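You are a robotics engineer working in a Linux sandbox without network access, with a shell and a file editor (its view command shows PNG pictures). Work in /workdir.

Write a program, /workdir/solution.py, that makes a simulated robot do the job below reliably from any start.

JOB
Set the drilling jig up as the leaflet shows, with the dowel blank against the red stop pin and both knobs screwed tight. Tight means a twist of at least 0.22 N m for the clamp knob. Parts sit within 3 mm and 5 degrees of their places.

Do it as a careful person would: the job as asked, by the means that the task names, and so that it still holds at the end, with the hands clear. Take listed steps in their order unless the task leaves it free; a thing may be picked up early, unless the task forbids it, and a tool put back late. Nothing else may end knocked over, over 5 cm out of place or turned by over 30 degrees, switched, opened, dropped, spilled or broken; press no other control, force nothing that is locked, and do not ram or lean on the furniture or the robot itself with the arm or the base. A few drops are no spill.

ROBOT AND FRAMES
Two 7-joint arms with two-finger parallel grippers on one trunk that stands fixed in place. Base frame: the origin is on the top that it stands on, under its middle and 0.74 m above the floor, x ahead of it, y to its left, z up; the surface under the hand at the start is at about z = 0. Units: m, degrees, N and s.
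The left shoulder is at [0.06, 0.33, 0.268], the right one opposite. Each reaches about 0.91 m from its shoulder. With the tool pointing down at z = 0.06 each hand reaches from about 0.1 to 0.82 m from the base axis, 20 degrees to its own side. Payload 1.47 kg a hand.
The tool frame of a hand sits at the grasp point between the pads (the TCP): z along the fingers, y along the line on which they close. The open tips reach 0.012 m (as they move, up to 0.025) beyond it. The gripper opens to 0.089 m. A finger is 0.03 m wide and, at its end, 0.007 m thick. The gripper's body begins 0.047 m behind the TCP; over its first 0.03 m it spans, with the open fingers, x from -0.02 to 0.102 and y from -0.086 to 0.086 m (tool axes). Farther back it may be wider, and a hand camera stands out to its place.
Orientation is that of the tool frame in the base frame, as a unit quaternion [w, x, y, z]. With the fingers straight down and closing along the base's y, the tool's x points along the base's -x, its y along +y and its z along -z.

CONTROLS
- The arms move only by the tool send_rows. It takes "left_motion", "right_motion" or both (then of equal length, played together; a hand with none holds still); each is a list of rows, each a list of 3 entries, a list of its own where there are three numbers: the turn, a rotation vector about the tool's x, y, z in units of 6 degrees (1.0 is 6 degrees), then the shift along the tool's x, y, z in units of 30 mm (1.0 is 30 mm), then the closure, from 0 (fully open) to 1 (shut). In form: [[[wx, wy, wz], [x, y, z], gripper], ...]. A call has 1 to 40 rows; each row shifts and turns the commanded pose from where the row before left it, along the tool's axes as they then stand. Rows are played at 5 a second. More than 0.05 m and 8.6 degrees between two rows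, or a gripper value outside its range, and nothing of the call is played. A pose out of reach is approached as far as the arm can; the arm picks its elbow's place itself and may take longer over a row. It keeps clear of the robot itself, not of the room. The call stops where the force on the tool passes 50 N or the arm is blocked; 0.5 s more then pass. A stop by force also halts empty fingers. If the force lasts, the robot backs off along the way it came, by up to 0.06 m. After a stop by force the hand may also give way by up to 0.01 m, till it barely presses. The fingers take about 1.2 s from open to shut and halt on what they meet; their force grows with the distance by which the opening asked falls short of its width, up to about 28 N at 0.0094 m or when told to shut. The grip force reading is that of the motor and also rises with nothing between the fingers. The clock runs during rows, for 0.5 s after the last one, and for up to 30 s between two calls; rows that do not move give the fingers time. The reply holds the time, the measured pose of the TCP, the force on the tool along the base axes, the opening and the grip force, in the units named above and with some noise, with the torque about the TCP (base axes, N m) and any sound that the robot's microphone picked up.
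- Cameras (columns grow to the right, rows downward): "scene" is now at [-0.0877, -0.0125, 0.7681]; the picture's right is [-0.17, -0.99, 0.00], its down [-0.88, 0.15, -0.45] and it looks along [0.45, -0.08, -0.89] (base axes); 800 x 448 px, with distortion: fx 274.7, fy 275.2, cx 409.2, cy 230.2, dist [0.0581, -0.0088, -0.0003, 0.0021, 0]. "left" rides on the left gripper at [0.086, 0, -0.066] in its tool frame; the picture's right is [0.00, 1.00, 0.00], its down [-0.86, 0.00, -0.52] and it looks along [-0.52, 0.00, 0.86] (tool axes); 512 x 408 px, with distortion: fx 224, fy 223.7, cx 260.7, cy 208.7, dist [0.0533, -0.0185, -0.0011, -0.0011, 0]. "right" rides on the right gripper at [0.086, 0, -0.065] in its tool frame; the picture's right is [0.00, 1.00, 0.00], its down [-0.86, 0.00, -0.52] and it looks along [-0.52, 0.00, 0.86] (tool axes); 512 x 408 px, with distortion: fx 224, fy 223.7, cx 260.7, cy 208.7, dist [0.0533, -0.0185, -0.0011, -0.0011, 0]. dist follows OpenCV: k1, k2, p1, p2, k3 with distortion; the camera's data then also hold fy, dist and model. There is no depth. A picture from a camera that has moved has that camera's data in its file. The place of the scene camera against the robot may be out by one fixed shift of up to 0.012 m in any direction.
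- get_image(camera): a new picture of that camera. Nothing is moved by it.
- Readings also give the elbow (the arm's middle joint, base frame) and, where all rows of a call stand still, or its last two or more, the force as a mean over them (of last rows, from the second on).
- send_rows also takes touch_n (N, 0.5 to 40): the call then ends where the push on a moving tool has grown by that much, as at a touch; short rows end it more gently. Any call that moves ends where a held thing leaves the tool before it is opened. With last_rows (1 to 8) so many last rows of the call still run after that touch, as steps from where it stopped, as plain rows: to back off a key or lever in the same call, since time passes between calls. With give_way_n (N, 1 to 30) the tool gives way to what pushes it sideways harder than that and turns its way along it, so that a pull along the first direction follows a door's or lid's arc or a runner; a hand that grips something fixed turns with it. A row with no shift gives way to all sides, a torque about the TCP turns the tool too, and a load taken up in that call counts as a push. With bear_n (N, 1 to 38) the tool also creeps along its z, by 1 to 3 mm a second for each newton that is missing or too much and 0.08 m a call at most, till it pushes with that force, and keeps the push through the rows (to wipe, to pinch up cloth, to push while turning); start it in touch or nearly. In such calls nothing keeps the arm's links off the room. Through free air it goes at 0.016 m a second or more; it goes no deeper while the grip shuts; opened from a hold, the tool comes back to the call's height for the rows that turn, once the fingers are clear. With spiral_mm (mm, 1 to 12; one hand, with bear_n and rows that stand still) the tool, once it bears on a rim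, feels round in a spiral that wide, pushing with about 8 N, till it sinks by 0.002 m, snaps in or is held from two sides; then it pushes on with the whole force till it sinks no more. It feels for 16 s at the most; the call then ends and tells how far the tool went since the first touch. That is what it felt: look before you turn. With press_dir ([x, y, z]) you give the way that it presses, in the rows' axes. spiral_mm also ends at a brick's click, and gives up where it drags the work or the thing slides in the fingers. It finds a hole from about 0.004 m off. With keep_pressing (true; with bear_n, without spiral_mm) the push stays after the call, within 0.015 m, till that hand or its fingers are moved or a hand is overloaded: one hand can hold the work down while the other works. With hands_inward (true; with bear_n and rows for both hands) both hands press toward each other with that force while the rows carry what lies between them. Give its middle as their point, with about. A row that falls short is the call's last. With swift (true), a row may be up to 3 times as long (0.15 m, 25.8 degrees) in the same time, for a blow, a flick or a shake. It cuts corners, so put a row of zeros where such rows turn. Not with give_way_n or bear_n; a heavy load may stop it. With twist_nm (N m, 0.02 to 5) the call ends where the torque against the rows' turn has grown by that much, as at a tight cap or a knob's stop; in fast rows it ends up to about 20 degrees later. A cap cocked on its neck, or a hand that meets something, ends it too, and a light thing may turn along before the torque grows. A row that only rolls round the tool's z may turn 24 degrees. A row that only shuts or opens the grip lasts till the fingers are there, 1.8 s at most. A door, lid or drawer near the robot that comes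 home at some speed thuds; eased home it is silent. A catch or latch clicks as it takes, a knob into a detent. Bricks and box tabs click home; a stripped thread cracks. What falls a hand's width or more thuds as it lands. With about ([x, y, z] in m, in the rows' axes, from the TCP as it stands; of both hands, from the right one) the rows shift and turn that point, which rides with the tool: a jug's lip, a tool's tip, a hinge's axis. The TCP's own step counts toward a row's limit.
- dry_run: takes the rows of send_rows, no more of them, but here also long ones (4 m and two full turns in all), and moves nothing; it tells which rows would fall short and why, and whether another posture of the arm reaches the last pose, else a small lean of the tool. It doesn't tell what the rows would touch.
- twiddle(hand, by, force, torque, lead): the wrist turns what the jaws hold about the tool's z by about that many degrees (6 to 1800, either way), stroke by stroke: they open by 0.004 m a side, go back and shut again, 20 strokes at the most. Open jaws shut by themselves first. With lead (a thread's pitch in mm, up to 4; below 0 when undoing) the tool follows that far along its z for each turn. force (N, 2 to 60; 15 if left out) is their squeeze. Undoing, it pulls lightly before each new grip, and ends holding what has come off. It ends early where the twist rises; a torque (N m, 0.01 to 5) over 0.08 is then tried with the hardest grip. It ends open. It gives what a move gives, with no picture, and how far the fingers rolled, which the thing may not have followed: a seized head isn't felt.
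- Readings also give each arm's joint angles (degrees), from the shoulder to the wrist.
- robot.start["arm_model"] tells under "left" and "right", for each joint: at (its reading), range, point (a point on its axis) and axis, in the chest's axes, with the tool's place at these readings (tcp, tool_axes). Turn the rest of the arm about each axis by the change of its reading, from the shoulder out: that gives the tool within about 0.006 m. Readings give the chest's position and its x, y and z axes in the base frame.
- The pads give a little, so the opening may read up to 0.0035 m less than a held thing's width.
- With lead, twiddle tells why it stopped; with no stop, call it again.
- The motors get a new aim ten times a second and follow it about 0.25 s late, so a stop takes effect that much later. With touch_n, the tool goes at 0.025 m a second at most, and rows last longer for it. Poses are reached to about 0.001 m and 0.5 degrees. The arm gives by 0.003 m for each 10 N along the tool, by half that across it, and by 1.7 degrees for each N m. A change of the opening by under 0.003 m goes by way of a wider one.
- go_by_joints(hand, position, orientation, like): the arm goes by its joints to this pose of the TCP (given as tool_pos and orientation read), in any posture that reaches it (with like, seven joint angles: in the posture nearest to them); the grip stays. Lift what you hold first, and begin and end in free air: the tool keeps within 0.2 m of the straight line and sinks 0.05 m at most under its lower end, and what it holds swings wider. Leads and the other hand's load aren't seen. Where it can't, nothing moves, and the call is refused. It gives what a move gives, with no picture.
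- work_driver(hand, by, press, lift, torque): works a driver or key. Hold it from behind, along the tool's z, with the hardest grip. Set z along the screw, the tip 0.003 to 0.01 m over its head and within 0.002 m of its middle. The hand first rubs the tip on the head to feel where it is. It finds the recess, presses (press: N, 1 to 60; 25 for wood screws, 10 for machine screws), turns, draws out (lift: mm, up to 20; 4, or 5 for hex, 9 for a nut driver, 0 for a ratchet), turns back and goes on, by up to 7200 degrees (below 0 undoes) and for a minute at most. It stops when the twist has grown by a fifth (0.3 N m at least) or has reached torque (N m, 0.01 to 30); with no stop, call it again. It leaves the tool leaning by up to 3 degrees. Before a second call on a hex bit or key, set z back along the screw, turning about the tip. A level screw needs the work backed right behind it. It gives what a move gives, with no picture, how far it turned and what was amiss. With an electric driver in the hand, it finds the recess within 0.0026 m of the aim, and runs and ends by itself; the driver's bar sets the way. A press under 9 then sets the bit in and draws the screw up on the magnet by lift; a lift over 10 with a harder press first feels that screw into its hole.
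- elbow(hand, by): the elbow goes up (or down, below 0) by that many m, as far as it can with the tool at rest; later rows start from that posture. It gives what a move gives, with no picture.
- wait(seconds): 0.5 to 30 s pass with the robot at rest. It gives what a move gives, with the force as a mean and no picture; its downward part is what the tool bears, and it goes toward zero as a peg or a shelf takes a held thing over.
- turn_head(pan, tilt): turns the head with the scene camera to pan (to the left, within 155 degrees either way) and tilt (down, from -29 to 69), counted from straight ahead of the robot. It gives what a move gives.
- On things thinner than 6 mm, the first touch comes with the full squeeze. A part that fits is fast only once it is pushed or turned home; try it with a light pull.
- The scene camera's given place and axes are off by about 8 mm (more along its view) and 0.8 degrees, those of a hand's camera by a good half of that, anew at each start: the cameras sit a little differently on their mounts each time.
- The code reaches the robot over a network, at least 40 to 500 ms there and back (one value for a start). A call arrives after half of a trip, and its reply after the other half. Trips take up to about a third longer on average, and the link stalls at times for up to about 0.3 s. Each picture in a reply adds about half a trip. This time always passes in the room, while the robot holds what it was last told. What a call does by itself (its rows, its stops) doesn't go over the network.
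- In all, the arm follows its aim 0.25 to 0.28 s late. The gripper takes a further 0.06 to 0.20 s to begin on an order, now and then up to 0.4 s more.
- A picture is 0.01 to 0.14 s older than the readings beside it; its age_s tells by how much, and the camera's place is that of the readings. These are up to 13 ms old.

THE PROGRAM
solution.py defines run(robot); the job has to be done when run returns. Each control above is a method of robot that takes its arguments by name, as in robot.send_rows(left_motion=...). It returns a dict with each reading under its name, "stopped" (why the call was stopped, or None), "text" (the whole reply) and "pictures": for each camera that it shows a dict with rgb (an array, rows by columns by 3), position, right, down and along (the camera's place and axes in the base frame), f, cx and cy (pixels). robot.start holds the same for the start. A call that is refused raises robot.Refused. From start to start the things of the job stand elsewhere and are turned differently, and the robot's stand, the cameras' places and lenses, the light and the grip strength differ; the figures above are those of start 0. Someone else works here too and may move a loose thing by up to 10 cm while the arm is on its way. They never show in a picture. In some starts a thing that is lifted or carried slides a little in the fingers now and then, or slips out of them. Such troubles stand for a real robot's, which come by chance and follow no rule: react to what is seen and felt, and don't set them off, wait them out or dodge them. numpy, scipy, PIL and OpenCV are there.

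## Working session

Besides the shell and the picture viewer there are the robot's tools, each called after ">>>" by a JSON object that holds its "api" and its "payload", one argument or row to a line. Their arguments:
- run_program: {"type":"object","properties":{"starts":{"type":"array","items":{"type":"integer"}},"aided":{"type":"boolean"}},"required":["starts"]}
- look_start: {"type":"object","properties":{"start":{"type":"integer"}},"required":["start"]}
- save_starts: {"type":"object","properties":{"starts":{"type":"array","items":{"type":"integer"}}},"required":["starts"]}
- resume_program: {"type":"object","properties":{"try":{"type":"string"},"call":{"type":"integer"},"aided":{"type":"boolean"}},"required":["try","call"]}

Start 0 reads:
time_s: 0.0
left_tool_pos: [0.5124, -0.0055, 0.3066]
left_orientation: [0.0, 0.0, 1.0, 0.0]
left_wrist_force: [-0.9, 0.3, 0.5]
left_ft_torque: [-0.03, 0.02, 0.0]
left_finger_gap: 0.0888
left_grasp_force: 0.1
left_joint angles: [19.1, 18.3, 21.7, 82.0, -6.7, 81.0, -139.1]
left_elbow: [0.185, 0.2684, 0.5314]
right_tool_pos: [0.3461, -0.4064, 0.3736]
right_orientation: [0.0, 0.0, 1.0, 0.0]
right_wrist_force: [0.4, 0.5, -0.4]
right_ft_torque: [0.01, -0.01, 0.03]
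right_finger_gap: 0.0887
right_grasp_force: 0.1
right_joint angles: [-51.6, -38.8, 23.4, 123.2, 14.4, 93.2, 147.8]
right_elbow: [-0.0126, -0.2027, 0.5288]
chest position: [-0.0, 0.0002, 0.2679]
chest axes: [[1.0, 0.0004, 0.0], [-0.0004, 1.0, 0.0], [0.0, 0.0, 1.0]]
head pan, tilt: [-9.8, 63.0]
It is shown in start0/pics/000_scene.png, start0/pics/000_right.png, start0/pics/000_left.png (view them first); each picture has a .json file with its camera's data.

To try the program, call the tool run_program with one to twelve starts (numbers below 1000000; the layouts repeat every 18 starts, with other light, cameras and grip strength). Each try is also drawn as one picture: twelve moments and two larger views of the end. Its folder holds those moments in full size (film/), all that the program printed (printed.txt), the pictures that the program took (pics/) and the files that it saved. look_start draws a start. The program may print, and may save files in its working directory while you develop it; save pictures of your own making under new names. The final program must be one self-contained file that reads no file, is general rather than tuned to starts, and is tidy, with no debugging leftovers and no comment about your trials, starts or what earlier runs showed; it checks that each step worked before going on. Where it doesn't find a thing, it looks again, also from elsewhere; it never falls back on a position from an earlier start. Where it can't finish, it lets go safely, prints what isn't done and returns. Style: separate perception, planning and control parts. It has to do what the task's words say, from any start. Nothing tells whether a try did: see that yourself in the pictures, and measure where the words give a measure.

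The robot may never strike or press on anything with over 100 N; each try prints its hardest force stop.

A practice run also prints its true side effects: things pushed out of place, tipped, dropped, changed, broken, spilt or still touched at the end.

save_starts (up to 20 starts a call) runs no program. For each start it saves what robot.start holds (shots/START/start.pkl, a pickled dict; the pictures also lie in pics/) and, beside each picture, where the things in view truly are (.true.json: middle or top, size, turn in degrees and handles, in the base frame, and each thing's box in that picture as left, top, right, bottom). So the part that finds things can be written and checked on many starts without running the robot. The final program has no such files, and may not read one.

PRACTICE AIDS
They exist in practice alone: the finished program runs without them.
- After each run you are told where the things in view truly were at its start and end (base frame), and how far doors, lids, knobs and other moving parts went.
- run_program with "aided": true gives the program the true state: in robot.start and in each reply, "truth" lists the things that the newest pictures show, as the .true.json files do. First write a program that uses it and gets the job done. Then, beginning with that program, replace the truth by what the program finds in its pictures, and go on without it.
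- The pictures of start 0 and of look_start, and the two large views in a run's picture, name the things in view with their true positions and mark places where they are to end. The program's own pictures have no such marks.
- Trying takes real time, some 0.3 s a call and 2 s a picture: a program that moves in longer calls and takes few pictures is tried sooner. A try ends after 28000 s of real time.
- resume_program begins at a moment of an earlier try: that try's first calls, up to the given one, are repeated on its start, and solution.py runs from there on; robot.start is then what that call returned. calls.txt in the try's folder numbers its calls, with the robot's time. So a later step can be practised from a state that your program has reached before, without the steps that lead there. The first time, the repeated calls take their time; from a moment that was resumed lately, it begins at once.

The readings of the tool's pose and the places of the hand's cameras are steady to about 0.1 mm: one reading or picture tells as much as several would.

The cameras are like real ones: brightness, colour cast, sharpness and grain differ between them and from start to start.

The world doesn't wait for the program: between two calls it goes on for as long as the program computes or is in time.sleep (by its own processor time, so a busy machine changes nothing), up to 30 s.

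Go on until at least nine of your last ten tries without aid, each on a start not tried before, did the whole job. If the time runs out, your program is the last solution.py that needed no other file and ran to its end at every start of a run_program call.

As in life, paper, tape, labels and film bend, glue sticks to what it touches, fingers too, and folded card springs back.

```bash
cd /workdir; ls -laR . | head -50; cat start0/pics/*.json; nproc; free -g; python3 -c "import cv2, scipy, numpy; print(cv2.__version__, scipy.__version__, numpy.__version__)"
```

```text
.:
total 16
drwxr-xr-x  4 agent agent 4096 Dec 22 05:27 .
drwxr-xr-x 22 root  root  4096 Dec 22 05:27 ..
drwxr-xr-x  2 agent agent 4096 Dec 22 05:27 pics
drwxr-xr-x  3 agent agent 4096 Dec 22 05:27 start0

./pics:
total 8
drwxr-xr-x 2 agent agent 4096 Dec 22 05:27 .
drwxr-xr-x 4 agent agent 4096 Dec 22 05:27 ..

./start0:
total 12
drwxr-xr-x 3 agent agent 4096 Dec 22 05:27 .
drwxr-xr-x 4 agent agent 4096 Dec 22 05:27 ..
drwxr-xr-x 2 agent agent 4096 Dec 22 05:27 pics

./start0/pics:
total 996
drwxr-xr-x 2 agent agent   4096 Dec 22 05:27 .
drwxr-xr-x 3 agent agent   4096 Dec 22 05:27 ..
-rw-r--r-- 1 agent agent    277 Jan  1  1970 000_left.json
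-rw-r--r-- 1 agent agent 275754 Jan  1  1970 000_left.png
-rw-r--r-- 1 agent agent    274 Jan  1  1970 000_right.json
-rw-r--r-- 1 agent agent 273352 Jan  1  1970 000_right.png
-rw-r--r-- 1 agent agent    280 Jan  1  1970 000_scene.json
-rw-r--r-- 1 agent agent 444291 Jan  1  1970 000_scene.png
{"position": [0.4261, -0.0046, 0.3728], "right": [-0.0014, 1.0, -0.0006], "down": [0.8565, 0.0015, 0.5161], "along": [0.5161, 0.0003, -0.8565], "f": 224.0, "cx": 260.7, "cy": 208.7, "fy": 223.7, "dist": [0.0533, -0.0185, -0.0011, -0.0011, 0], "model": "radial", "age_s": 0.097}{"position": [0.2605, -0.4058, 0.439], "right": [-0.0015, 1.0, -0.0004], "down": [0.8566, 0.0015, 0.5161], "along": [0.5161, 0.0003, -0.8566], "f": 224.0, "cx": 260.7, "cy": 208.7, "fy": 223.7, "dist": [0.0533, -0.0185, -0.0011, -0.0011, 0], "model": "radial", "age_s": 0.1}{"position": [-0.0877, -0.0125, 0.7681], "right": [-0.1697, -0.9855, 0.0], "down": [-0.8779, 0.1512, -0.4543], "along": [0.4477, -0.0771, -0.8909], "f": 274.7, "cx": 409.2, "cy": 230.2, "fy": 275.2, "dist": [0.0581, -0.0088, -0.0003, 0.0021, 0], "model": "radial", "age_s": 0.095}2
               total        used        free      shared  buff/cache   available
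Mem:               3           0           3           0           0           3
Swap:              0           0           0
4.12.0 1.16.1 2.3.5
```

View /workdir/start0/pics/000_scene.png

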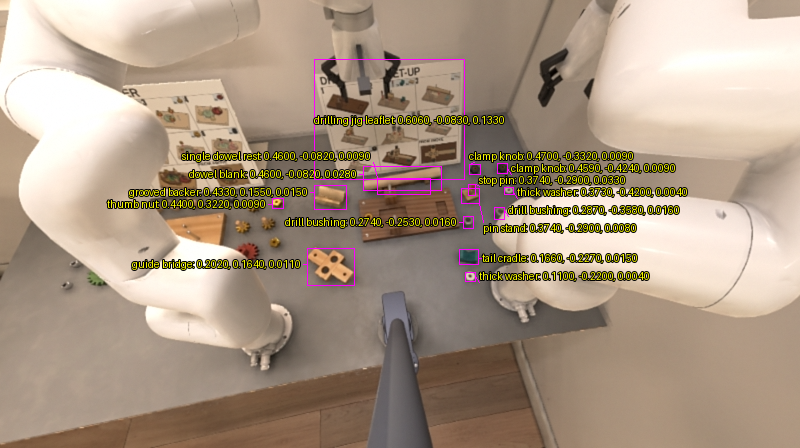

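View /workdir/start0/pics/000_right.png

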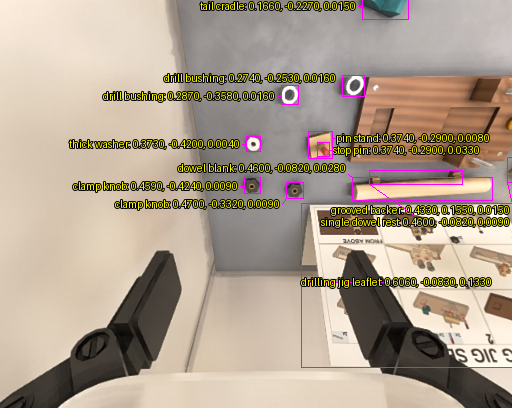

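View /workdir/start0/pics/000_left.png

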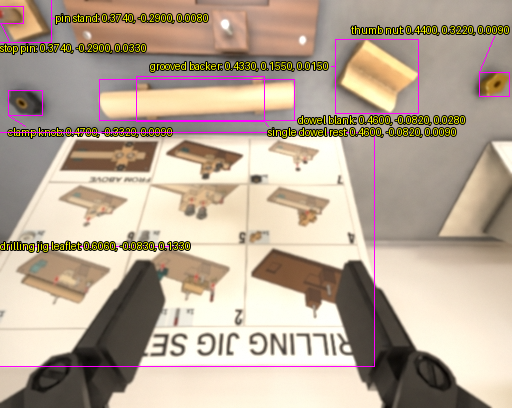

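>>> {"api": "save_starts", "payload": {
  "starts": [0,1,2,3,4,5,6,7,8,9,10,11,12,13,14,15,16,17]
}}

```text
shots/0: start.pkl, pics/000_scene.true.json, pics/000_right.true.json, pics/000_left.true.json
shots/1: start.pkl, pics/000_scene.true.json, pics/000_right.true.json, pics/000_left.true.json
shots/2: start.pkl, pics/000_scene.true.json, pics/000_right.true.json, pics/000_left.true.json
shots/3: start.pkl, pics/000_scene.true.json, pics/000_right.true.json, pics/000_left.true.json
shots/4: start.pkl, pics/000_scene.true.json, pics/000_right.true.json, pics/000_left.true.json
shots/5: start.pkl, pics/000_scene.true.json, pics/000_right.true.json, pics/000_left.true.json
shots/6: start.pkl, pics/000_scene.true.json, pics/000_right.true.json, pics/000_left.true.json
shots/7: start.pkl, pics/000_scene.true.json, pics/000_right.true.json, pics/000_left.true.json
shots/8: start.pkl, pics/000_scene.true.json, pics/000_right.true.json, pics/000_left.true.json
shots/9: start.pkl, pics/000_scene.true.json, pics/000_right.true.json, pics/000_left.true.json
shots/10: start.pkl, pics/000_scene.true.json, pics/000_right.true.json, pics/000_left.true.json
shots/11: start.pkl, pics/000_scene.true.json, pics/000_right.true.json, pics/000_left.true.json
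shots/12: start.pkl, pics/000_scene.true.json, pics/000_right.true.json, pics/000_left.true.json
shots/13: start.pkl, pics/000_scene.true.json, pics/000_right.true.json, pics/000_left.true.json
shots/14: start.pkl, pics/000_scene.true.json, pics/000_right.true.json, pics/000_left.true.json
shots/15: start.pkl, pics/000_scene.true.json, pics/000_right.true.json, pics/000_left.true.json
shots/16: start.pkl, pics/000_scene.true.json, pics/000_right.true.json, pics/000_left.true.json
shots/17: start.pkl, pics/000_scene.true.json, pics/000_right.true.json, pics/000_left.true.json
```

```bash
cd /workdir; ls -R shots/0; cat shots/0/pics/000_scene.true.json; echo; python3 -c "
import pickle
s=pickle.load(open('shots/0/start.pkl','rb'))
for k,v in s.items():
    if k=='pictures':
        for c,p in v.items(): print(c,{a:(b.shape if a=='rgb' else b) for a,b in p.items()})
    else: print(k,':',v)
"
```

```text
shots/0:
pics
start.pkl

shots/0/pics:
000_left.json
000_left.png
000_left.true.json
000_right.json
000_right.png
000_right.true.json
000_scene.json
000_scene.png
000_scene.true.json
{"time_s": 0.0, "things": [{"name": "grooved backer", "centre": [0.433, 0.155, 0.015], "size": [0.084, 0.05, 0.029], "yaw": -115.0, "tilt": 0, "foot_top_z": [0.0, 0.029], "box": [314, 185, 346, 209]}, {"name": "tail cradle", "centre": [0.166, -0.227, 0.015], "size": [0.03, 0.05, 0.029], "yaw": -18.0, "tilt": 0, "foot_top_z": [0.0, 0.029], "box": [459, 249, 478, 264]}, {"name": "stop pin", "centre": [0.374, -0.29, 0.033], "size": [0.012, 0.012, 0.058], "yaw": -76.0, "tilt": 0, "foot_top_z": [0.004, 0.062], "box": [468, 184, 475, 195]}, {"name": "dowel blank", "centre": [0.46, -0.082, 0.028], "size": [0.254, 0.032, 0.032], "yaw": -86.0, "tilt": 0, "foot_top_z": [0.012, 0.044], "box": [363, 166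, 441, 190]}, {"name": "guide bridge", "centre": [0.202, 0.164, 0.011], "size": [0.08, 0.138, 0.022], "yaw": 138.0, "tilt": 0, "foot_top_z": [0.0, 0.022], "box": [307, 248, 354, 285]}, {"name": "drill bushing", "centre": [0.274, -0.253, 0.016], "size": [0.028, 0.028, 0.031], "yaw": -91.0, "tilt": 0, "foot_top_z": [0.0, 0.031], "box": [463, 216, 473, 228]}, {"name": "thick washer", "centre": [0.373, -0.42, 0.004], "size": [0.026, 0.026, 0.008], "yaw": 119.0, "tilt": 0, "foot_top_z": [0.0, 0.008], "box": [504, 187, 513, 194]}, {"name": "drill bushing", "centre": [0.287, -0.358, 0.016], "size": [0.028, 0.028, 0.031], "yaw": -66.0, "tilt": 0, "foot_top_z": [0.0, 0.031], "box": [494, 207, 504, 219]}, {"name": "thick washer", "centre": [0.11, -0.22, 0.004], "size": [0.026, 0.026, 0.008], "yaw": 28.0, "tilt": 0, "foot_top_z": [0.0, 0.008], "box": [465, 272, 475, 281]}, {"name": "clamp knob", "centre": [0.459, -0.424, 0.009], "size": [0.034, 0.034, 0.018], "yaw": 98.0, "tilt": 0, "foot_top_z": [0.0, 0.018], "box": [497, 163, 507, 173]}, {"name": "clamp knob", "centre": [0.47, -0.332, 0.009], "size": [0.034, 0.034, 0.018], "yaw": -157.0, "tilt": 0, "foot_top_z": [0.0, 0.018], "box": [469, 164, 480, 174]}, {"name": "drilling jig leaflet", "centre": [0.606, -0.083, 0.133], "size": [0.42, 0.193, 0.265], "yaw": -90.0, "tilt": 0, "foot_top_z": [0.0, 0.265], "box": [314, 59, 464, 179]}, {"name": "single dowel rest", "centre": [0.46, -0.082, 0.009], "size": [0.174, 0.046, 0.017], "yaw": -86.0, "tilt": 0, "foot_top_z": [0.0, 0.017], "box": [377, 178, 430, 194]}, {"name": "pin stand", "centre": [0.374, -0.29, 0.008], "size": [0.04, 0.04, 0.016], "yaw": -76.0, "tilt": 0, "foot_top_z": [0.0, 0.016], "box": [461, 188, 479, 203]}, {"name": "thumb nut", "centre": [0.44, 0.322, 0.009], "size":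 [0.029, 0.029, 0.018], "yaw": -90.0, "tilt": 0, "foot_top_z": [0.0, 0.018], "box": [272, 198, 283, 208]}]}
stopped : None
text : time_s: 0.0
left_tool_pos: [0.5124, -0.0055, 0.3066]
left_orientation: [0.0, 0.0, 1.0, 0.0]
left_wrist_force: [-0.9, 0.3, 0.5]
left_ft_torque: [-0.03, 0.02, 0.0]
left_finger_gap: 0.0888
left_grasp_force: 0.1
left_joint angles: [19.1, 18.3, 21.7, 82.0, -6.7, 81.0, -139.1]
left_elbow: [0.185, 0.2684, 0.5314]
right_tool_pos: [0.3461, -0.4064, 0.3736]
right_orientation: [0.0, 0.0, 1.0, 0.0]
right_wrist_force: [0.4, 0.5, -0.4]
right_ft_torque: [0.01, -0.01, 0.03]
right_finger_gap: 0.0887
right_grasp_force: 0.1
right_joint angles: [-51.6, -38.8, 23.4, 123.2, 14.4, 93.2, 147.8]
right_elbow: [-0.0126, -0.2027, 0.5288]
chest position: [-0.0, 0.0002, 0.2679]
chest axes: [[1.0, 0.0004, 0.0], [-0.0004, 1.0, 0.0], [0.0, 0.0, 1.0]]
head pan, tilt: [-9.8, 63.0]
time_s : 0.0
left_tool_pos : [0.5124, -0.0055, 0.3066]
left_orientation : [0.0, 0.0, 1.0, 0.0]
left_wrist_force : [-0.9, 0.3, 0.5]
left_ft_torque : [-0.03, 0.02, 0.0]
left_finger_gap : 0.0888
left_grasp_force : 0.1
left_joint angles : [19.1, 18.3, 21.7, 82.0, -6.7, 81.0, -139.1]
left_elbow : [0.185, 0.2684, 0.5314]
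right_tool_pos : [0.3461, -0.4064, 0.3736]
right_orientation : [0.0, 0.0, 1.0, 0.0]
right_wrist_force : [0.4, 0.5, -0.4]
right_ft_torque : [0.01, -0.01, 0.03]
right_finger_gap : 0.0887
right_grasp_force : 0.1
right_joint angles : [-51.6, -38.8, 23.4, 123.2, 14.4, 93.2, 147.8]
right_elbow : [-0.0126, -0.2027, 0.5288]
chest position : [-0.0, 0.0002, 0.2679]
chest axes : [[1.0, 0.0004, 0.0], [-0.0004, 1.0, 0.0], [0.0, 0.0, 1.0]]
head pan, tilt : [-9.8, 63.0]
scene {'position': array([-0.0877, -0.0125,  0.7681]), 'right': array([-0.1697, -0.9855,  0.    ]), 'down': array([-0.8779,  0.1512, -0.4543]), 'along': array([ 0.4477, -0.0771, -0.8909]), 'f': 274.7, 'cx': 409.2, 'cy': 230.2, 'fy': 275.2, 'dist': array([ 0.0581, -0.0088, -0.0003,  0.0021,  0.    ]), 'model': 'radial', 'age_s': 0.095, 'rgb': (448, 800, 3)}
right {'position': array([ 0.2605, -0.4058,  0.439 ]), 'right': array([-1.5e-03,  1.0e+00, -4.0e-04]), 'down': array([0.8566, 0.0015, 0.5161]), 'along': array([ 5.161e-01,  3.000e-04, -8.566e-01]), 'f': 224.0, 'cx': 260.7, 'cy': 208.7, 'fy': 223.7, 'dist': array([ 0.0533, -0.0185, -0.0011, -0.0011,  0.    ]), 'model': 'radial', 'age_s': 0.1, 'rgb': (408, 512, 3)}
left {'position': array([ 0.4261, -0.0046,  0.3728]), 'right': array([-1.4e-03,  1.0e+00, -6.0e-04]), 'down': array([0.8565, 0.0015, 0.5161]), 'along': array([ 5.161e-01,  3.000e-04, -8.565e-01]), 'f': 224.0, 'cx': 260.7, 'cy': 208.7, 'fy': 223.7, 'dist': array([ 0.0533, -0.0185, -0.0011, -0.0011,  0.    ]), 'model': 'radial', 'age_s': 0.097, 'rgb': (408, 512, 3)}
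arm_model : {'left': {'at': [19.1, 18.26, 21.73, 82.03, -6.74, 81.0, -139.09], 'range': [[-175.0, 175.0], [-116.0, 118.0], [-175.0, 175.0], [-3.0, 181.0], [-175.0, 175.0], [-95.0, 178.0], [-175.0, 175.0]], 'point': [[0.06, 0.33, 0.0], [0.06, 0.33, 0.0], [0.1467, 0.3, 0.2783], [0.1841, 0.2664, 0.263], [0.4549, 0.044, 0.2854], [0.4549, 0.044, 0.2854], [0.5124, -0.0057, 0.1884]], 'axis': [[0.0, 0.0, -1.0], [0.3272, 0.945, 0.0], [-0.296, 0.1025, -0.9497], [0.6362, 0.7628, -0.116], [-0.7467, 0.6465, 0.1565], [0.6546, 0.756, 0.0], [0.0, 0.0, 1.0]], 'slides': [False, False, False, False, False, False, False], 'tcp': [0.5124, -0.0057, 0.0386], 'tool_axes': [[-1.0, -0.0003, 0.0], [-0.0003, 1.0, 0.0], [0.0, 0.0, -1.0]]}, 'right': {'at': [-51.58, -38.81, 23.35, 123.17, 14.4, 93.16, 147.81], 'range': [[-175.0, 175.0], [-116.0, 118.0], [-175.0, 175.0], [-3.0, 181.0], [-175.0, 175.0], [-95.0, 178.0], [-175.0, 175.0]], 'point': [[0.06, -0.33, 0.0], [0.06, -0.33, 0.0], [-0.0541, -0.1861, 0.2284], [-0.0145, -0.2026, 0.2586], [0.2818, -0.3662, 0.3524], [0.2818, -0.3662, 0.3524], [0.3461, -0.4067, 0.2554]], 'axis': [[0.0, 0.0, 1.0], [0.7834, 0.6215, 0.0], [-0.3895, 0.491, 0.7792], [0.5273, 0.8125, -0.2484], [0.8452, -0.5316, 0.0552], [0.5325, 0.8465, 0.0], [0.0, -0.0001, -1.0]], 'slides': [False, False, False, False, False, False, False], 'tcp': [0.3461, -0.4067, 0.1056], 'tool_axes': [[-1.0, -0.0004, 0.0], [-0.0004, 1.0, -0.0001], [0.0, -0.0001, -1.0]]}}
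```

```bash
cd /workdir; mkdir -p tmp; python3 -c "
import cv2, numpy as np
ims=[cv2.imread(f'shots/{i}/pics/000_scene.png') for i in range(18)]
for k in range(3):
    rows=[np.hstack(ims[6*k+2*j:6*k+2*j+2]) for j in range(3)]
    cv2.imwrite(f'tmp/scenes{k}.png',np.vstack(rows))
"; python3 -c "
import json,glob
for i in range(18):
    d={}
    for c in ['scene','left','right']:
        for t in json.load(open(f'shots/{i}/pics/000_{c}.true.json'))['things']:
            d[(t['name'],tuple(t['centre']))]=t
    print('START',i)
    for k in sorted(d): t=d[k]; print('   ',t['name'],t['centre'],t['size'],t['yaw'],t['tilt'], {a:b for a,b in t.items() if a not in ('name','centre','size','yaw','tilt','foot_top_z','box')} or '')
"
```

```text
START 0
    clamp knob [0.459, -0.424, 0.009] [0.034, 0.034, 0.018] 98.0 0 
    clamp knob [0.47, -0.332, 0.009] [0.034, 0.034, 0.018] -157.0 0 
    dowel blank [0.46, -0.082, 0.028] [0.254, 0.032, 0.032] -86.0 0 
    drill bushing [0.274, -0.253, 0.016] [0.028, 0.028, 0.031] -91.0 0 
    drill bushing [0.287, -0.358, 0.016] [0.028, 0.028, 0.031] -66.0 0 
    drilling jig leaflet [0.606, -0.083, 0.133] [0.42, 0.193, 0.265] -90.0 0 
    grooved backer [0.433, 0.155, 0.015] [0.084, 0.05, 0.029] -115.0 0 
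    guide bridge [0.202, 0.164, 0.011] [0.08, 0.138, 0.022] 138.0 0 
    pin stand [0.374, -0.29, 0.008] [0.04, 0.04, 0.016] -76.0 0 
    single dowel rest [0.46, -0.082, 0.009] [0.174, 0.046, 0.017] -86.0 0 
    stop pin [0.374, -0.29, 0.033] [0.012, 0.012, 0.058] -76.0 0 
    tail cradle [0.166, -0.227, 0.015] [0.03, 0.05, 0.029] -18.0 0 
    thick washer [0.11, -0.22, 0.004] [0.026, 0.026, 0.008] 28.0 0 
    thick washer [0.373, -0.42, 0.004] [0.026, 0.026, 0.008] 119.0 0 
    thumb nut [0.44, 0.322, 0.009] [0.029, 0.029, 0.018] -90.0 0 
START 1
    clamp knob [0.444, -0.249, 0.009] [0.034, 0.034, 0.018] -161.0 0 
    clamp knob [0.445, -0.335, 0.009] [0.034, 0.034, 0.018] 17.0 0 
    dowel blank [0.47, -0.027, 0.028] [0.254, 0.032, 0.032] -90.0 0 
    drill bushing [0.067, -0.172, 0.016] [0.028, 0.028, 0.031] 29.0 0 
    drill bushing [0.26, -0.325, 0.016] [0.028, 0.028, 0.031] -84.0 0 
    drilling jig leaflet [0.611, -0.015, 0.133] [0.42, 0.193, 0.265] -91.0 0 
    grooved backer [0.356, 0.239, 0.015] [0.084, 0.05, 0.029] -116.0 0 
    guide bridge [0.181, -0.078, 0.011] [0.08, 0.138, 0.022] -100.0 0 
    pin stand [0.359, -0.236, 0.008] [0.04, 0.04, 0.016] -117.0 0 
    single dowel rest [0.47, -0.027, 0.009] [0.174, 0.046, 0.017] -90.0 0 
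    stop pin [0.359, -0.236, 0.033] [0.012, 0.012, 0.058] -117.0 0 
    tail cradle [0.539, -0.382, 0.015] [0.03, 0.05, 0.029] 149.0 0 
    thick washer [0.234, -0.226, 0.004] [0.026, 0.026, 0.008] -154.0 0 
    thick washer [0.432, -0.188, 0.004] [0.026, 0.026, 0.008] -88.0 0 
START 2
    clamp knob [0.331, -0.394, 0.009] [0.034, 0.034, 0.018] 165.0 0 
    clamp knob [0.425, -0.355, 0.009] [0.034, 0.034, 0.018] -69.0 0 
    dowel blank [0.46, -0.064, 0.028] [0.254, 0.032, 0.032] -98.0 0 
    drill bushing [0.548, -0.344, 0.016] [0.028, 0.028, 0.031] 90.0 0 
    drilling jig leaflet [0.614, -0.058, 0.133] [0.42, 0.193, 0.265] -90.0 0 
    grooved backer [0.443, 0.137, 0.015] [0.084, 0.05, 0.029] -79.0 0 
    guide bridge [0.503, 0.246, 0.011] [0.08, 0.138, 0.022] 94.0 0 
    pin stand [0.456, -0.231, 0.008] [0.04, 0.04, 0.016] -100.0 0 
    single dowel rest [0.46, -0.064, 0.009] [0.174, 0.046, 0.017] -98.0 0 
    stop pin [0.456, -0.231, 0.033] [0.012, 0.012, 0.058] -100.0 0 
    tail cradle [0.209, -0.143, 0.015] [0.03, 0.05, 0.029] -62.0 0 
    thick washer [0.132, -0.181, 0.004] [0.026, 0.026, 0.008] -47.0 0 
    thick washer [0.348, -0.319, 0.004] [0.026, 0.026, 0.008] -60.0 0 
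START 3
    clamp knob [0.303, -0.494, 0.009] [0.034, 0.034, 0.018] 162.0 0 
    clamp knob [0.583, -0.486, 0.009] [0.034, 0.034, 0.018] 106.0 0 
    dowel blank [0.45, -0.148, 0.028] [0.254, 0.032, 0.032] -90.0 0 
    drill bushing [0.138, -0.15, 0.016] [0.028, 0.028, 0.031] -173.0 0 
    drill bushing [0.329, -0.36, 0.016] [0.028, 0.028, 0.031] 48.0 0 
    drilling jig leaflet [0.61, -0.135, 0.133] [0.42, 0.193, 0.265] -91.0 0 
    grooved backer [0.39, 0.154, 0.015] [0.084, 0.05, 0.029] -80.0 0 
    guide bridge [0.211, 0.161, 0.011] [0.08, 0.138, 0.022] 103.0 0 
    pin stand [0.459, -0.39, 0.008] [0.04, 0.04, 0.016] -91.0 0 
    single dowel rest [0.45, -0.148, 0.009] [0.174, 0.046, 0.017] -90.0 0 
    stop pin [0.459, -0.39, 0.033] [0.012, 0.012, 0.058] -91.0 0 
    tail cradle [0.209, -0.14, 0.015] [0.03, 0.05, 0.029] -104.0 0 
    thick washer [0.209, -0.265, 0.004] [0.026, 0.026, 0.008] 115.0 0 
    thick washer [0.488, -0.472, 0.004] [0.026, 0.026, 0.008] 105.0 0 
START 4
    clamp knob [0.391, -0.426, 0.009] [0.034, 0.034, 0.018] -77.0 0 
    clamp knob [0.504, -0.309, 0.009] [0.034, 0.034, 0.018] -58.0 0 
    dowel blank [0.455, -0.064, 0.028] [0.254, 0.032, 0.032] -92.0 0 
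    drill bushing [0.179, -0.22, 0.016] [0.028, 0.028, 0.031] 7.0 0 
    drill bushing [0.569, -0.293, 0.016] [0.028, 0.028, 0.031] -102.0 0 
    drilling jig leaflet [0.613, -0.035, 0.133] [0.42, 0.193, 0.265] -90.0 0 
    grooved backer [0.169, 0.009, 0.015] [0.084, 0.05, 0.029] 134.0 0 
    guide bridge [0.275, 0.238, 0.011] [0.08, 0.138, 0.022] 37.0 0 
    pin stand [0.382, -0.221, 0.008] [0.04, 0.04, 0.016] -80.0 0 
    single dowel rest [0.455, -0.064, 0.009] [0.174, 0.046, 0.017] -92.0 0 
    stop pin [0.382, -0.221, 0.033] [0.012, 0.012, 0.058] -80.0 0 
    tail cradle [0.197, -0.139, 0.015] [0.03, 0.05, 0.029] -101.0 0 
    thick washer [0.23, -0.393, 0.004] [0.026, 0.026, 0.008] -86.0 0 
    thick washer [0.31, -0.237, 0.004] [0.026, 0.026, 0.008] 32.0 0 
START 5
    clamp knob [0.324, -0.35, 0.009] [0.034, 0.034, 0.018] 62.0 0 
    clamp knob [0.369, -0.436, 0.009] [0.034, 0.034, 0.018] 2.0 0 
    dowel blank [0.467, -0.04, 0.028] [0.254, 0.032, 0.032] -80.0 0 
    drill bushing [0.231, -0.29, 0.016] [0.028, 0.028, 0.031] -128.0 0 
    drill bushing [0.519, -0.456, 0.016] [0.028, 0.028, 0.031] -163.0 0 
    drilling jig leaflet [0.617, -0.132, 0.133] [0.42, 0.193, 0.265] -90.0 0 
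    grooved backer [0.416, 0.16, 0.015] [0.084, 0.05, 0.029] -74.0 0 
    guide bridge [0.236, 0.143, 0.011] [0.08, 0.138, 0.022] -151.0 0 
    pin stand [0.459, -0.268, 0.008] [0.04, 0.04, 0.016] -99.0 0 
    single dowel rest [0.467, -0.04, 0.009] [0.174, 0.046, 0.017] -80.0 0 
    stop pin [0.459, -0.268, 0.033] [0.012, 0.012, 0.058] -99.0 0 
    thick washer [0.225, -0.381, 0.004] [0.026, 0.026, 0.008] -148.0 0 
    thick washer [0.226, -0.143, 0.004] [0.026, 0.026, 0.008] 13.0 0 
START 6
    clamp knob [0.361, -0.216, 0.009] [0.034, 0.034, 0.018] 98.0 0 
    clamp knob [0.587, -0.299, 0.009] [0.034, 0.034, 0.018] 155.0 0 
    dowel blank [0.471, -0.01, 0.028] [0.254, 0.032, 0.032] -94.0 0 
    drill bushing [0.229, 0.054, 0.016] [0.028, 0.028, 0.031] 19.0 0 
    drill bushing [0.263, -0.231, 0.016] [0.028, 0.028, 0.031] -158.0 0 
    drilling jig leaflet [0.617, -0.032, 0.133] [0.42, 0.193, 0.265] -90.0 0 
    grooved backer [0.447, 0.202, 0.015] [0.084, 0.05, 0.029] -108.0 0 
    guide bridge [0.243, 0.235, 0.011] [0.08, 0.138, 0.022] 44.0 0 
    pin stand [0.368, -0.315, 0.008] [0.04, 0.04, 0.016] -116.0 0 
    single dowel rest [0.471, -0.01, 0.009] [0.174, 0.046, 0.017] -94.0 0 
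    stop pin [0.368, -0.315, 0.033] [0.012, 0.012, 0.058] -116.0 0 
    tail cradle [0.464, -0.418, 0.015] [0.03, 0.05, 0.029] 78.0 0 
    thick washer [0.261, -0.293, 0.004] [0.026, 0.026, 0.008] -2.0 0 
    thick washer [0.469, -0.21, 0.004] [0.026, 0.026, 0.008] -134.0 0 
START 7
    clamp knob [0.214, -0.422, 0.009] [0.034, 0.034, 0.018] -16.0 0 
    clamp knob [0.318, -0.4, 0.009] [0.034, 0.034, 0.018] -152.0 0 
    dowel blank [0.45, -0.153, 0.028] [0.254, 0.032, 0.032] -88.0 0 
    drill bushing [0.154, -0.43, 0.016] [0.028, 0.028, 0.031] -122.0 0 
    drill bushing [0.566, -0.428, 0.016] [0.028, 0.028, 0.031] -91.0 0 
    drilling jig leaflet [0.617, -0.132, 0.133] [0.42, 0.193, 0.265] -90.0 0 
    grooved backer [0.43, 0.168, 0.015] [0.084, 0.05, 0.029] 72.0 0 
    guide bridge [0.239, 0.151, 0.011] [0.08, 0.138, 0.022] -157.0 0 
    pin stand [0.441, -0.401, 0.008] [0.04, 0.04, 0.016] -77.0 0 
    single dowel rest [0.45, -0.153, 0.009] [0.174, 0.046, 0.017] -88.0 0 
    stop pin [0.441, -0.401, 0.033] [0.012, 0.012, 0.058] -77.0 0 
    tail cradle [0.308, -0.311, 0.015] [0.03, 0.05, 0.029] -64.0 0 
    thick washer [0.184, -0.242, 0.004] [0.026, 0.026, 0.008] -53.0 0 
    thick washer [0.207, -0.31, 0.004] [0.026, 0.026, 0.008] 98.0 0 
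START 8
    clamp knob [0.346, -0.519, 0.009] [0.034, 0.034, 0.018] -51.0 0 
    clamp knob [0.419, -0.448, 0.009] [0.034, 0.034, 0.018] 145.0 0 
    dowel blank [0.448, -0.153, 0.028] [0.254, 0.032, 0.032] -89.0 0 
    drill bushing [0.224, -0.219, 0.016] [0.028, 0.028, 0.031] 135.0 0 
    drill bushing [0.27, -0.525, 0.016] [0.028, 0.028, 0.031] 161.0 0 
    drilling jig leaflet [0.617, -0.132, 0.133] [0.42, 0.193, 0.265] -90.0 0 
    grooved backer [0.397, 0.109, 0.015] [0.084, 0.05, 0.029] 119.0 0 
    guide bridge [0.127, -0.114, 0.011] [0.08, 0.138, 0.022] 116.0 0 
    pin stand [0.451, -0.383, 0.008] [0.04, 0.04, 0.016] -112.0 0 
    single dowel rest [0.448, -0.153, 0.009] [0.174, 0.046, 0.017] -89.0 0 
    stop pin [0.451, -0.383, 0.033] [0.012, 0.012, 0.058] -112.0 0 
    tail cradle [0.177, -0.403, 0.015] [0.03, 0.05, 0.029] 172.0 0 
    thick washer [0.164, -0.222, 0.004] [0.026, 0.026, 0.008] 91.0 0 
    thick washer [0.19, -0.346, 0.004] [0.026, 0.026, 0.008] 84.0 0 
START 9
    clamp knob [0.261, -0.22, 0.009] [0.034, 0.034, 0.018] 106.0 0 
    clamp knob [0.34, -0.422, 0.009] [0.034, 0.034, 0.018] 126.0 0 
    dowel blank [0.465, 0.013, 0.028] [0.254, 0.032, 0.032] -94.0 0 
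    drill bushing [0.18, -0.052, 0.016] [0.028, 0.028, 0.031] -137.0 0 
    drill bushing [0.201, 0.011, 0.016] [0.028, 0.028, 0.031] -3.0 0 
    drilling jig leaflet [0.617, -0.032, 0.133] [0.42, 0.193, 0.265] -90.0 0 
    grooved backer [0.44, 0.242, 0.015] [0.084, 0.05, 0.029] -159.0 0 
    guide bridge [0.127, 0.132, 0.011] [0.08, 0.138, 0.022] -135.0 0 
    pin stand [0.466, -0.269, 0.008] [0.04, 0.04, 0.016] -70.0 0 
    single dowel rest [0.465, 0.013, 0.009] [0.174, 0.046, 0.017] -94.0 0 
    stop pin [0.466, -0.269, 0.033] [0.012, 0.012, 0.058] -70.0 0 
    tail cradle [0.195, -0.189, 0.015] [0.03, 0.05, 0.029] 134.0 0 
    thick washer [0.163, -0.27, 0.004] [0.026, 0.026, 0.008] 74.0 0 
    thick washer [0.233, -0.073, 0.004] [0.026, 0.026, 0.008] 1.0 0 
START 10
    clamp knob [0.446, -0.423, 0.009] [0.034, 0.034, 0.018] -71.0 0 
    clamp knob [0.52, -0.38, 0.009] [0.034, 0.034, 0.018] -123.0 0 
    dowel blank [0.468, -0.002, 0.028] [0.254, 0.032, 0.032] -91.0 0 
    drill bushing [0.199, 0.044, 0.016] [0.028, 0.028, 0.031] -107.0 0 
    drill bushing [0.387, -0.263, 0.016] [0.028, 0.028, 0.031] 15.0 0 
    drilling jig leaflet [0.617, -0.032, 0.133] [0.42, 0.193, 0.265] -90.0 0 
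    grooved backer [0.409, 0.256, 0.015] [0.084, 0.05, 0.029] -74.0 0 
    guide bridge [0.188, 0.193, 0.011] [0.08, 0.138, 0.022] -43.0 0 
    pin stand [0.456, -0.286, 0.008] [0.04, 0.04, 0.016] -122.0 0 
    single dowel rest [0.468, -0.002, 0.009] [0.174, 0.046, 0.017] -91.0 0 
    stop pin [0.456, -0.286, 0.033] [0.012, 0.012, 0.058] -122.0 0 
    tail cradle [0.227, -0.232, 0.015] [0.03, 0.05, 0.029] 144.0 0 
    thick washer [0.214, -0.087, 0.004] [0.026, 0.026, 0.008] 155.0 0 
    thick washer [0.33, -0.275, 0.004] [0.026, 0.026, 0.008] 108.0 0 
    thumb nut [0.3, 0.371, 0.009] [0.029, 0.029, 0.018] -90.0 0 
    thumb nut [0.44, 0.371, 0.009] [0.029, 0.029, 0.018] -90.0 0 
START 11
    clamp knob [0.315, -0.358, 0.009] [0.034, 0.034, 0.018] 148.0 0 
    clamp knob [0.549, -0.338, 0.009] [0.034, 0.034, 0.018] 71.0 0 
    dowel blank [0.467, -0.01, 0.028] [0.254, 0.032, 0.032] -89.0 0 
    drill bushing [0.21, -0.196, 0.016] [0.028, 0.028, 0.031] 133.0 0 
    drill bushing [0.289, -0.226, 0.016] [0.028, 0.028, 0.031] -127.0 0 
    drilling jig leaflet [0.617, -0.032, 0.133] [0.42, 0.193, 0.265] -90.0 0 
    grooved backer [0.436, 0.205, 0.015] [0.084, 0.05, 0.029] 59.0 0 
    guide bridge [0.284, 0.21, 0.011] [0.08, 0.138, 0.022] 59.0 0 
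    pin stand [0.359, -0.265, 0.008] [0.04, 0.04, 0.016] -103.0 0 
    single dowel rest [0.467, -0.01, 0.009] [0.174, 0.046, 0.017] -89.0 0 
    stop pin [0.359, -0.265, 0.033] [0.012, 0.012, 0.058] -103.0 0 
    tail cradle [0.2, -0.013, 0.015] [0.03, 0.05, 0.029] -166.0 0 
    thick washer [0.184, -0.105, 0.004] [0.026, 0.026, 0.008] -139.0 0 
    thick washer [0.488, -0.217, 0.004] [0.026, 0.026, 0.008] -80.0 0 
    thumb nut [0.3, 0.372, 0.009] [0.029, 0.029, 0.018] -90.0 0 
    thumb nut [0.44, 0.372, 0.009] [0.029, 0.029, 0.018] -90.0 0 
START 12
    clamp knob [0.304, -0.235, 0.009] [0.034, 0.034, 0.018] 167.0 0 
    clamp knob [0.369, -0.399, 0.009] [0.034, 0.034, 0.018] 91.0 0 
    dowel blank [0.421, -0.049, 0.028] [0.254, 0.032, 0.032] -88.0 0 
    drill bushing [0.224, -0.354, 0.016] [0.028, 0.028, 0.031] -166.0 0 
    drill bushing [0.334, -0.333, 0.016] [0.028, 0.028, 0.031] 55.0 0 
    drilling jig leaflet [0.567, -0.032, 0.133] [0.42, 0.193, 0.265] -90.0 0 
    grooved backer [0.346, 0.218, 0.015] [0.084, 0.05, 0.029] -4.0 0 
    guide bridge [0.186, 0.214, 0.011] [0.08, 0.138, 0.022] -4.0 0 
    pin stand [0.406, -0.231, 0.008] [0.04, 0.04, 0.016] -71.0 0 
    single dowel rest [0.421, -0.049, 0.009] [0.174, 0.046, 0.017] -88.0 0 
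    small gear [0.32, 0.395, 0.02] [0.039, 0.039, 0.04] -70.0 0 
    stop pin [0.406, -0.231, 0.033] [0.012, 0.012, 0.058] -71.0 0 
    tail cradle [0.141, -0.23, 0.015] [0.03, 0.05, 0.029] -151.0 0 
    thick washer [0.148, 0.028, 0.004] [0.026, 0.026, 0.008] 59.0 0 
    thick washer [0.196, -0.103, 0.004] [0.026, 0.026, 0.008] 92.0 0 
    thumb nut [0.39, 0.371, 0.009] [0.029, 0.029, 0.018] -90.0 0 
START 13
    clamp knob [0.214, -0.616, 0.009] [0.034, 0.034, 0.018] -128.0 0 
    clamp knob [0.382, -0.723, 0.009] [0.034, 0.034, 0.018] 151.0 0 
    dowel blank [0.356, -0.341, 0.028] [0.254, 0.032, 0.032] -89.0 0 
    drill bushing [0.106, -0.229, 0.016] [0.028, 0.028, 0.031] -18.0 0 
    drill bushing [0.108, -0.476, 0.016] [0.028, 0.028, 0.031] 162.0 0 
    grooved backer [0.436, -0.032, 0.015] [0.084, 0.05, 0.029] -81.0 0 
    guide bridge [0.146, -0.052, 0.011] [0.08, 0.138, 0.022] 102.0 0 
    pin stand [0.356, -0.564, 0.008] [0.04, 0.04, 0.016] -104.0 0 
    small gear [0.27, 0.096, 0.02] [0.039, 0.039, 0.04] -70.0 0 
    small gear [0.34, 0.143, 0.02] [0.039, 0.039, 0.04] -50.0 0 
    stop pin [0.356, -0.564, 0.033] [0.012, 0.012, 0.058] -104.0 0 
    tail cradle [0.272, -0.69, 0.015] [0.03, 0.05, 0.029] 170.0 0 
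    thick washer [0.046, -0.584, 0.004] [0.026, 0.026, 0.008] -168.0 0 
    thick washer [0.365, -0.657, 0.004] [0.026, 0.026, 0.008] 82.0 0 
    thumb nut [0.2, 0.072, 0.009] [0.029, 0.029, 0.018] -90.0 0 
    thumb nut [0.34, 0.072, 0.009] [0.029, 0.029, 0.018] -90.0 0 
START 14
    clamp knob [0.406, -0.267, 0.009] [0.034, 0.034, 0.018] -48.0 0 
    clamp knob [0.472, -0.281, 0.009] [0.034, 0.034, 0.018] 104.0 0 
    dowel blank [0.465, -0.018, 0.028] [0.254, 0.032, 0.032] -95.0 0 
    drill bushing [0.176, -0.017, 0.016] [0.028, 0.028, 0.031] -22.0 0 
    drill bushing [0.302, -0.238, 0.016] [0.028, 0.028, 0.031] 64.0 0 
    drilling jig leaflet [0.613, -0.028, 0.133] [0.42, 0.193, 0.265] -90.0 0 
    grooved backer [0.414, 0.172, 0.015] [0.084, 0.05, 0.029] 24.0 0 
    guide bridge [0.172, 0.103, 0.011] [0.08, 0.138, 0.022] -74.0 0 
    pin stand [0.478, -0.189, 0.008] [0.04, 0.04, 0.016] -97.0 0 
    single dowel rest [0.465, -0.018, 0.009] [0.174, 0.046, 0.017] -95.0 0 
    stop pin [0.478, -0.189, 0.033] [0.012, 0.012, 0.058] -97.0 0 
    tail cradle [0.229, -0.134, 0.015] [0.03, 0.05, 0.029] 26.0 0 
    thick washer [0.128, -0.018, 0.004] [0.026, 0.026, 0.008] -100.0 0 
    thick washer [0.487, -0.354, 0.004] [0.026, 0.026, 0.008] 148.0 0 
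    thumb nut [0.3, 0.372, 0.009] [0.029, 0.029, 0.018] -90.0 0 
    thumb nut [0.44, 0.372, 0.009] [0.029, 0.029, 0.018] -90.0 0 
START 15
    clamp knob [0.238, -0.381, 0.009] [0.034, 0.034, 0.018] -115.0 0 
    clamp knob [0.395, -0.289, 0.009] [0.034, 0.034, 0.018] -128.0 0 
    dowel blank [0.464, -0.093, 0.028] [0.254, 0.032, 0.032] -95.0 0 
    drill bushing [0.189, 0.0, 0.016] [0.028, 0.028, 0.031] -78.0 0 
    drill bushing [0.196, -0.147, 0.016] [0.028, 0.028, 0.031] -142.0 0 
    drilling jig leaflet [0.617, -0.082, 0.133] [0.42, 0.193, 0.265] -90.0 0 
    grooved backer [0.521, 0.225, 0.015] [0.084, 0.05, 0.029] -80.0 0 
    guide bridge [0.386, 0.196, 0.011] [0.08, 0.138, 0.022] 173.0 0 
    pin stand [0.475, -0.281, 0.008] [0.04, 0.04, 0.016] -82.0 0 
    single dowel rest [0.464, -0.093, 0.009] [0.174, 0.046, 0.017] -95.0 0 
    stop pin [0.475, -0.281, 0.033] [0.012, 0.012, 0.058] -82.0 0 
    tail cradle [0.524, -0.416, 0.015] [0.03, 0.05, 0.029] 157.0 0 
    thick washer [0.182, -0.204, 0.004] [0.026, 0.026, 0.008] -121.0 0 
    thick washer [0.312, -0.294, 0.004] [0.026, 0.026, 0.008] -88.0 0 
START 16
    clamp knob [0.362, -0.23, 0.009] [0.034, 0.034, 0.018] 1.0 0 
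    clamp knob [0.432, -0.283, 0.009] [0.034, 0.034, 0.018] -8.0 0 
    dowel blank [0.471, -0.023, 0.028] [0.254, 0.032, 0.032] -91.0 0 
    drill bushing [0.221, -0.109, 0.016] [0.028, 0.028, 0.031] -78.0 0 
    drill bushing [0.315, -0.279, 0.016] [0.028, 0.028, 0.031] 97.0 0 
    drilling jig leaflet [0.614, -0.023, 0.133] [0.42, 0.193, 0.265] -91.0 0 
    grooved backer [0.508, 0.271, 0.015] [0.084, 0.05, 0.029] -150.0 0 
    guide bridge [0.141, 0.085, 0.011] [0.08, 0.138, 0.022] 171.0 0 
    pin stand [0.444, -0.217, 0.008] [0.04, 0.04, 0.016] -77.0 0 
    single dowel rest [0.471, -0.023, 0.009] [0.174, 0.046, 0.017] -91.0 0 
    stop pin [0.445, -0.217, 0.033] [0.012, 0.012, 0.058] -77.0 0 
    tail cradle [0.14, -0.158, 0.015] [0.03, 0.05, 0.029] -85.0 0 
    thick washer [0.16, -0.245, 0.004] [0.026, 0.026, 0.008] 2.0 0 
    thick washer [0.241, -0.374, 0.004] [0.026, 0.026, 0.008] -109.0 0 
START 17
    clamp knob [0.512, -0.458, 0.009] [0.034, 0.034, 0.018] 100.0 0 
    dowel blank [0.478, -0.083, 0.028] [0.254, 0.032, 0.032] -92.0 0 
    drill bushing [0.232, -0.216, 0.016] [0.028, 0.028, 0.031] 109.0 0 
    drill bushing [0.418, -0.517, 0.016] [0.028, 0.028, 0.031] -56.0 0 
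    drilling jig leaflet [0.617, -0.132, 0.133] [0.42, 0.193, 0.265] -90.0 0 
    grooved backer [0.546, 0.141, 0.015] [0.084, 0.05, 0.029] -143.0 0 
    guide bridge [0.206, 0.125, 0.011] [0.08, 0.138, 0.022] 85.0 0 
    pin stand [0.469, -0.341, 0.008] [0.04, 0.04, 0.016] -104.0 0 
    single dowel rest [0.478, -0.083, 0.009] [0.174, 0.046, 0.017] -92.0 0 
    stop pin [0.469, -0.341, 0.033] [0.012, 0.012, 0.058] -104.0 0 
    tail cradle [0.32, -0.402, 0.015] [0.03, 0.05, 0.029] -150.0 0 
    thick washer [0.376, -0.343, 0.004] [0.026, 0.026, 0.008] 92.0 0 
    thick washer [0.456, -0.246, 0.004] [0.026, 0.026, 0.008] -11.0 0 
```

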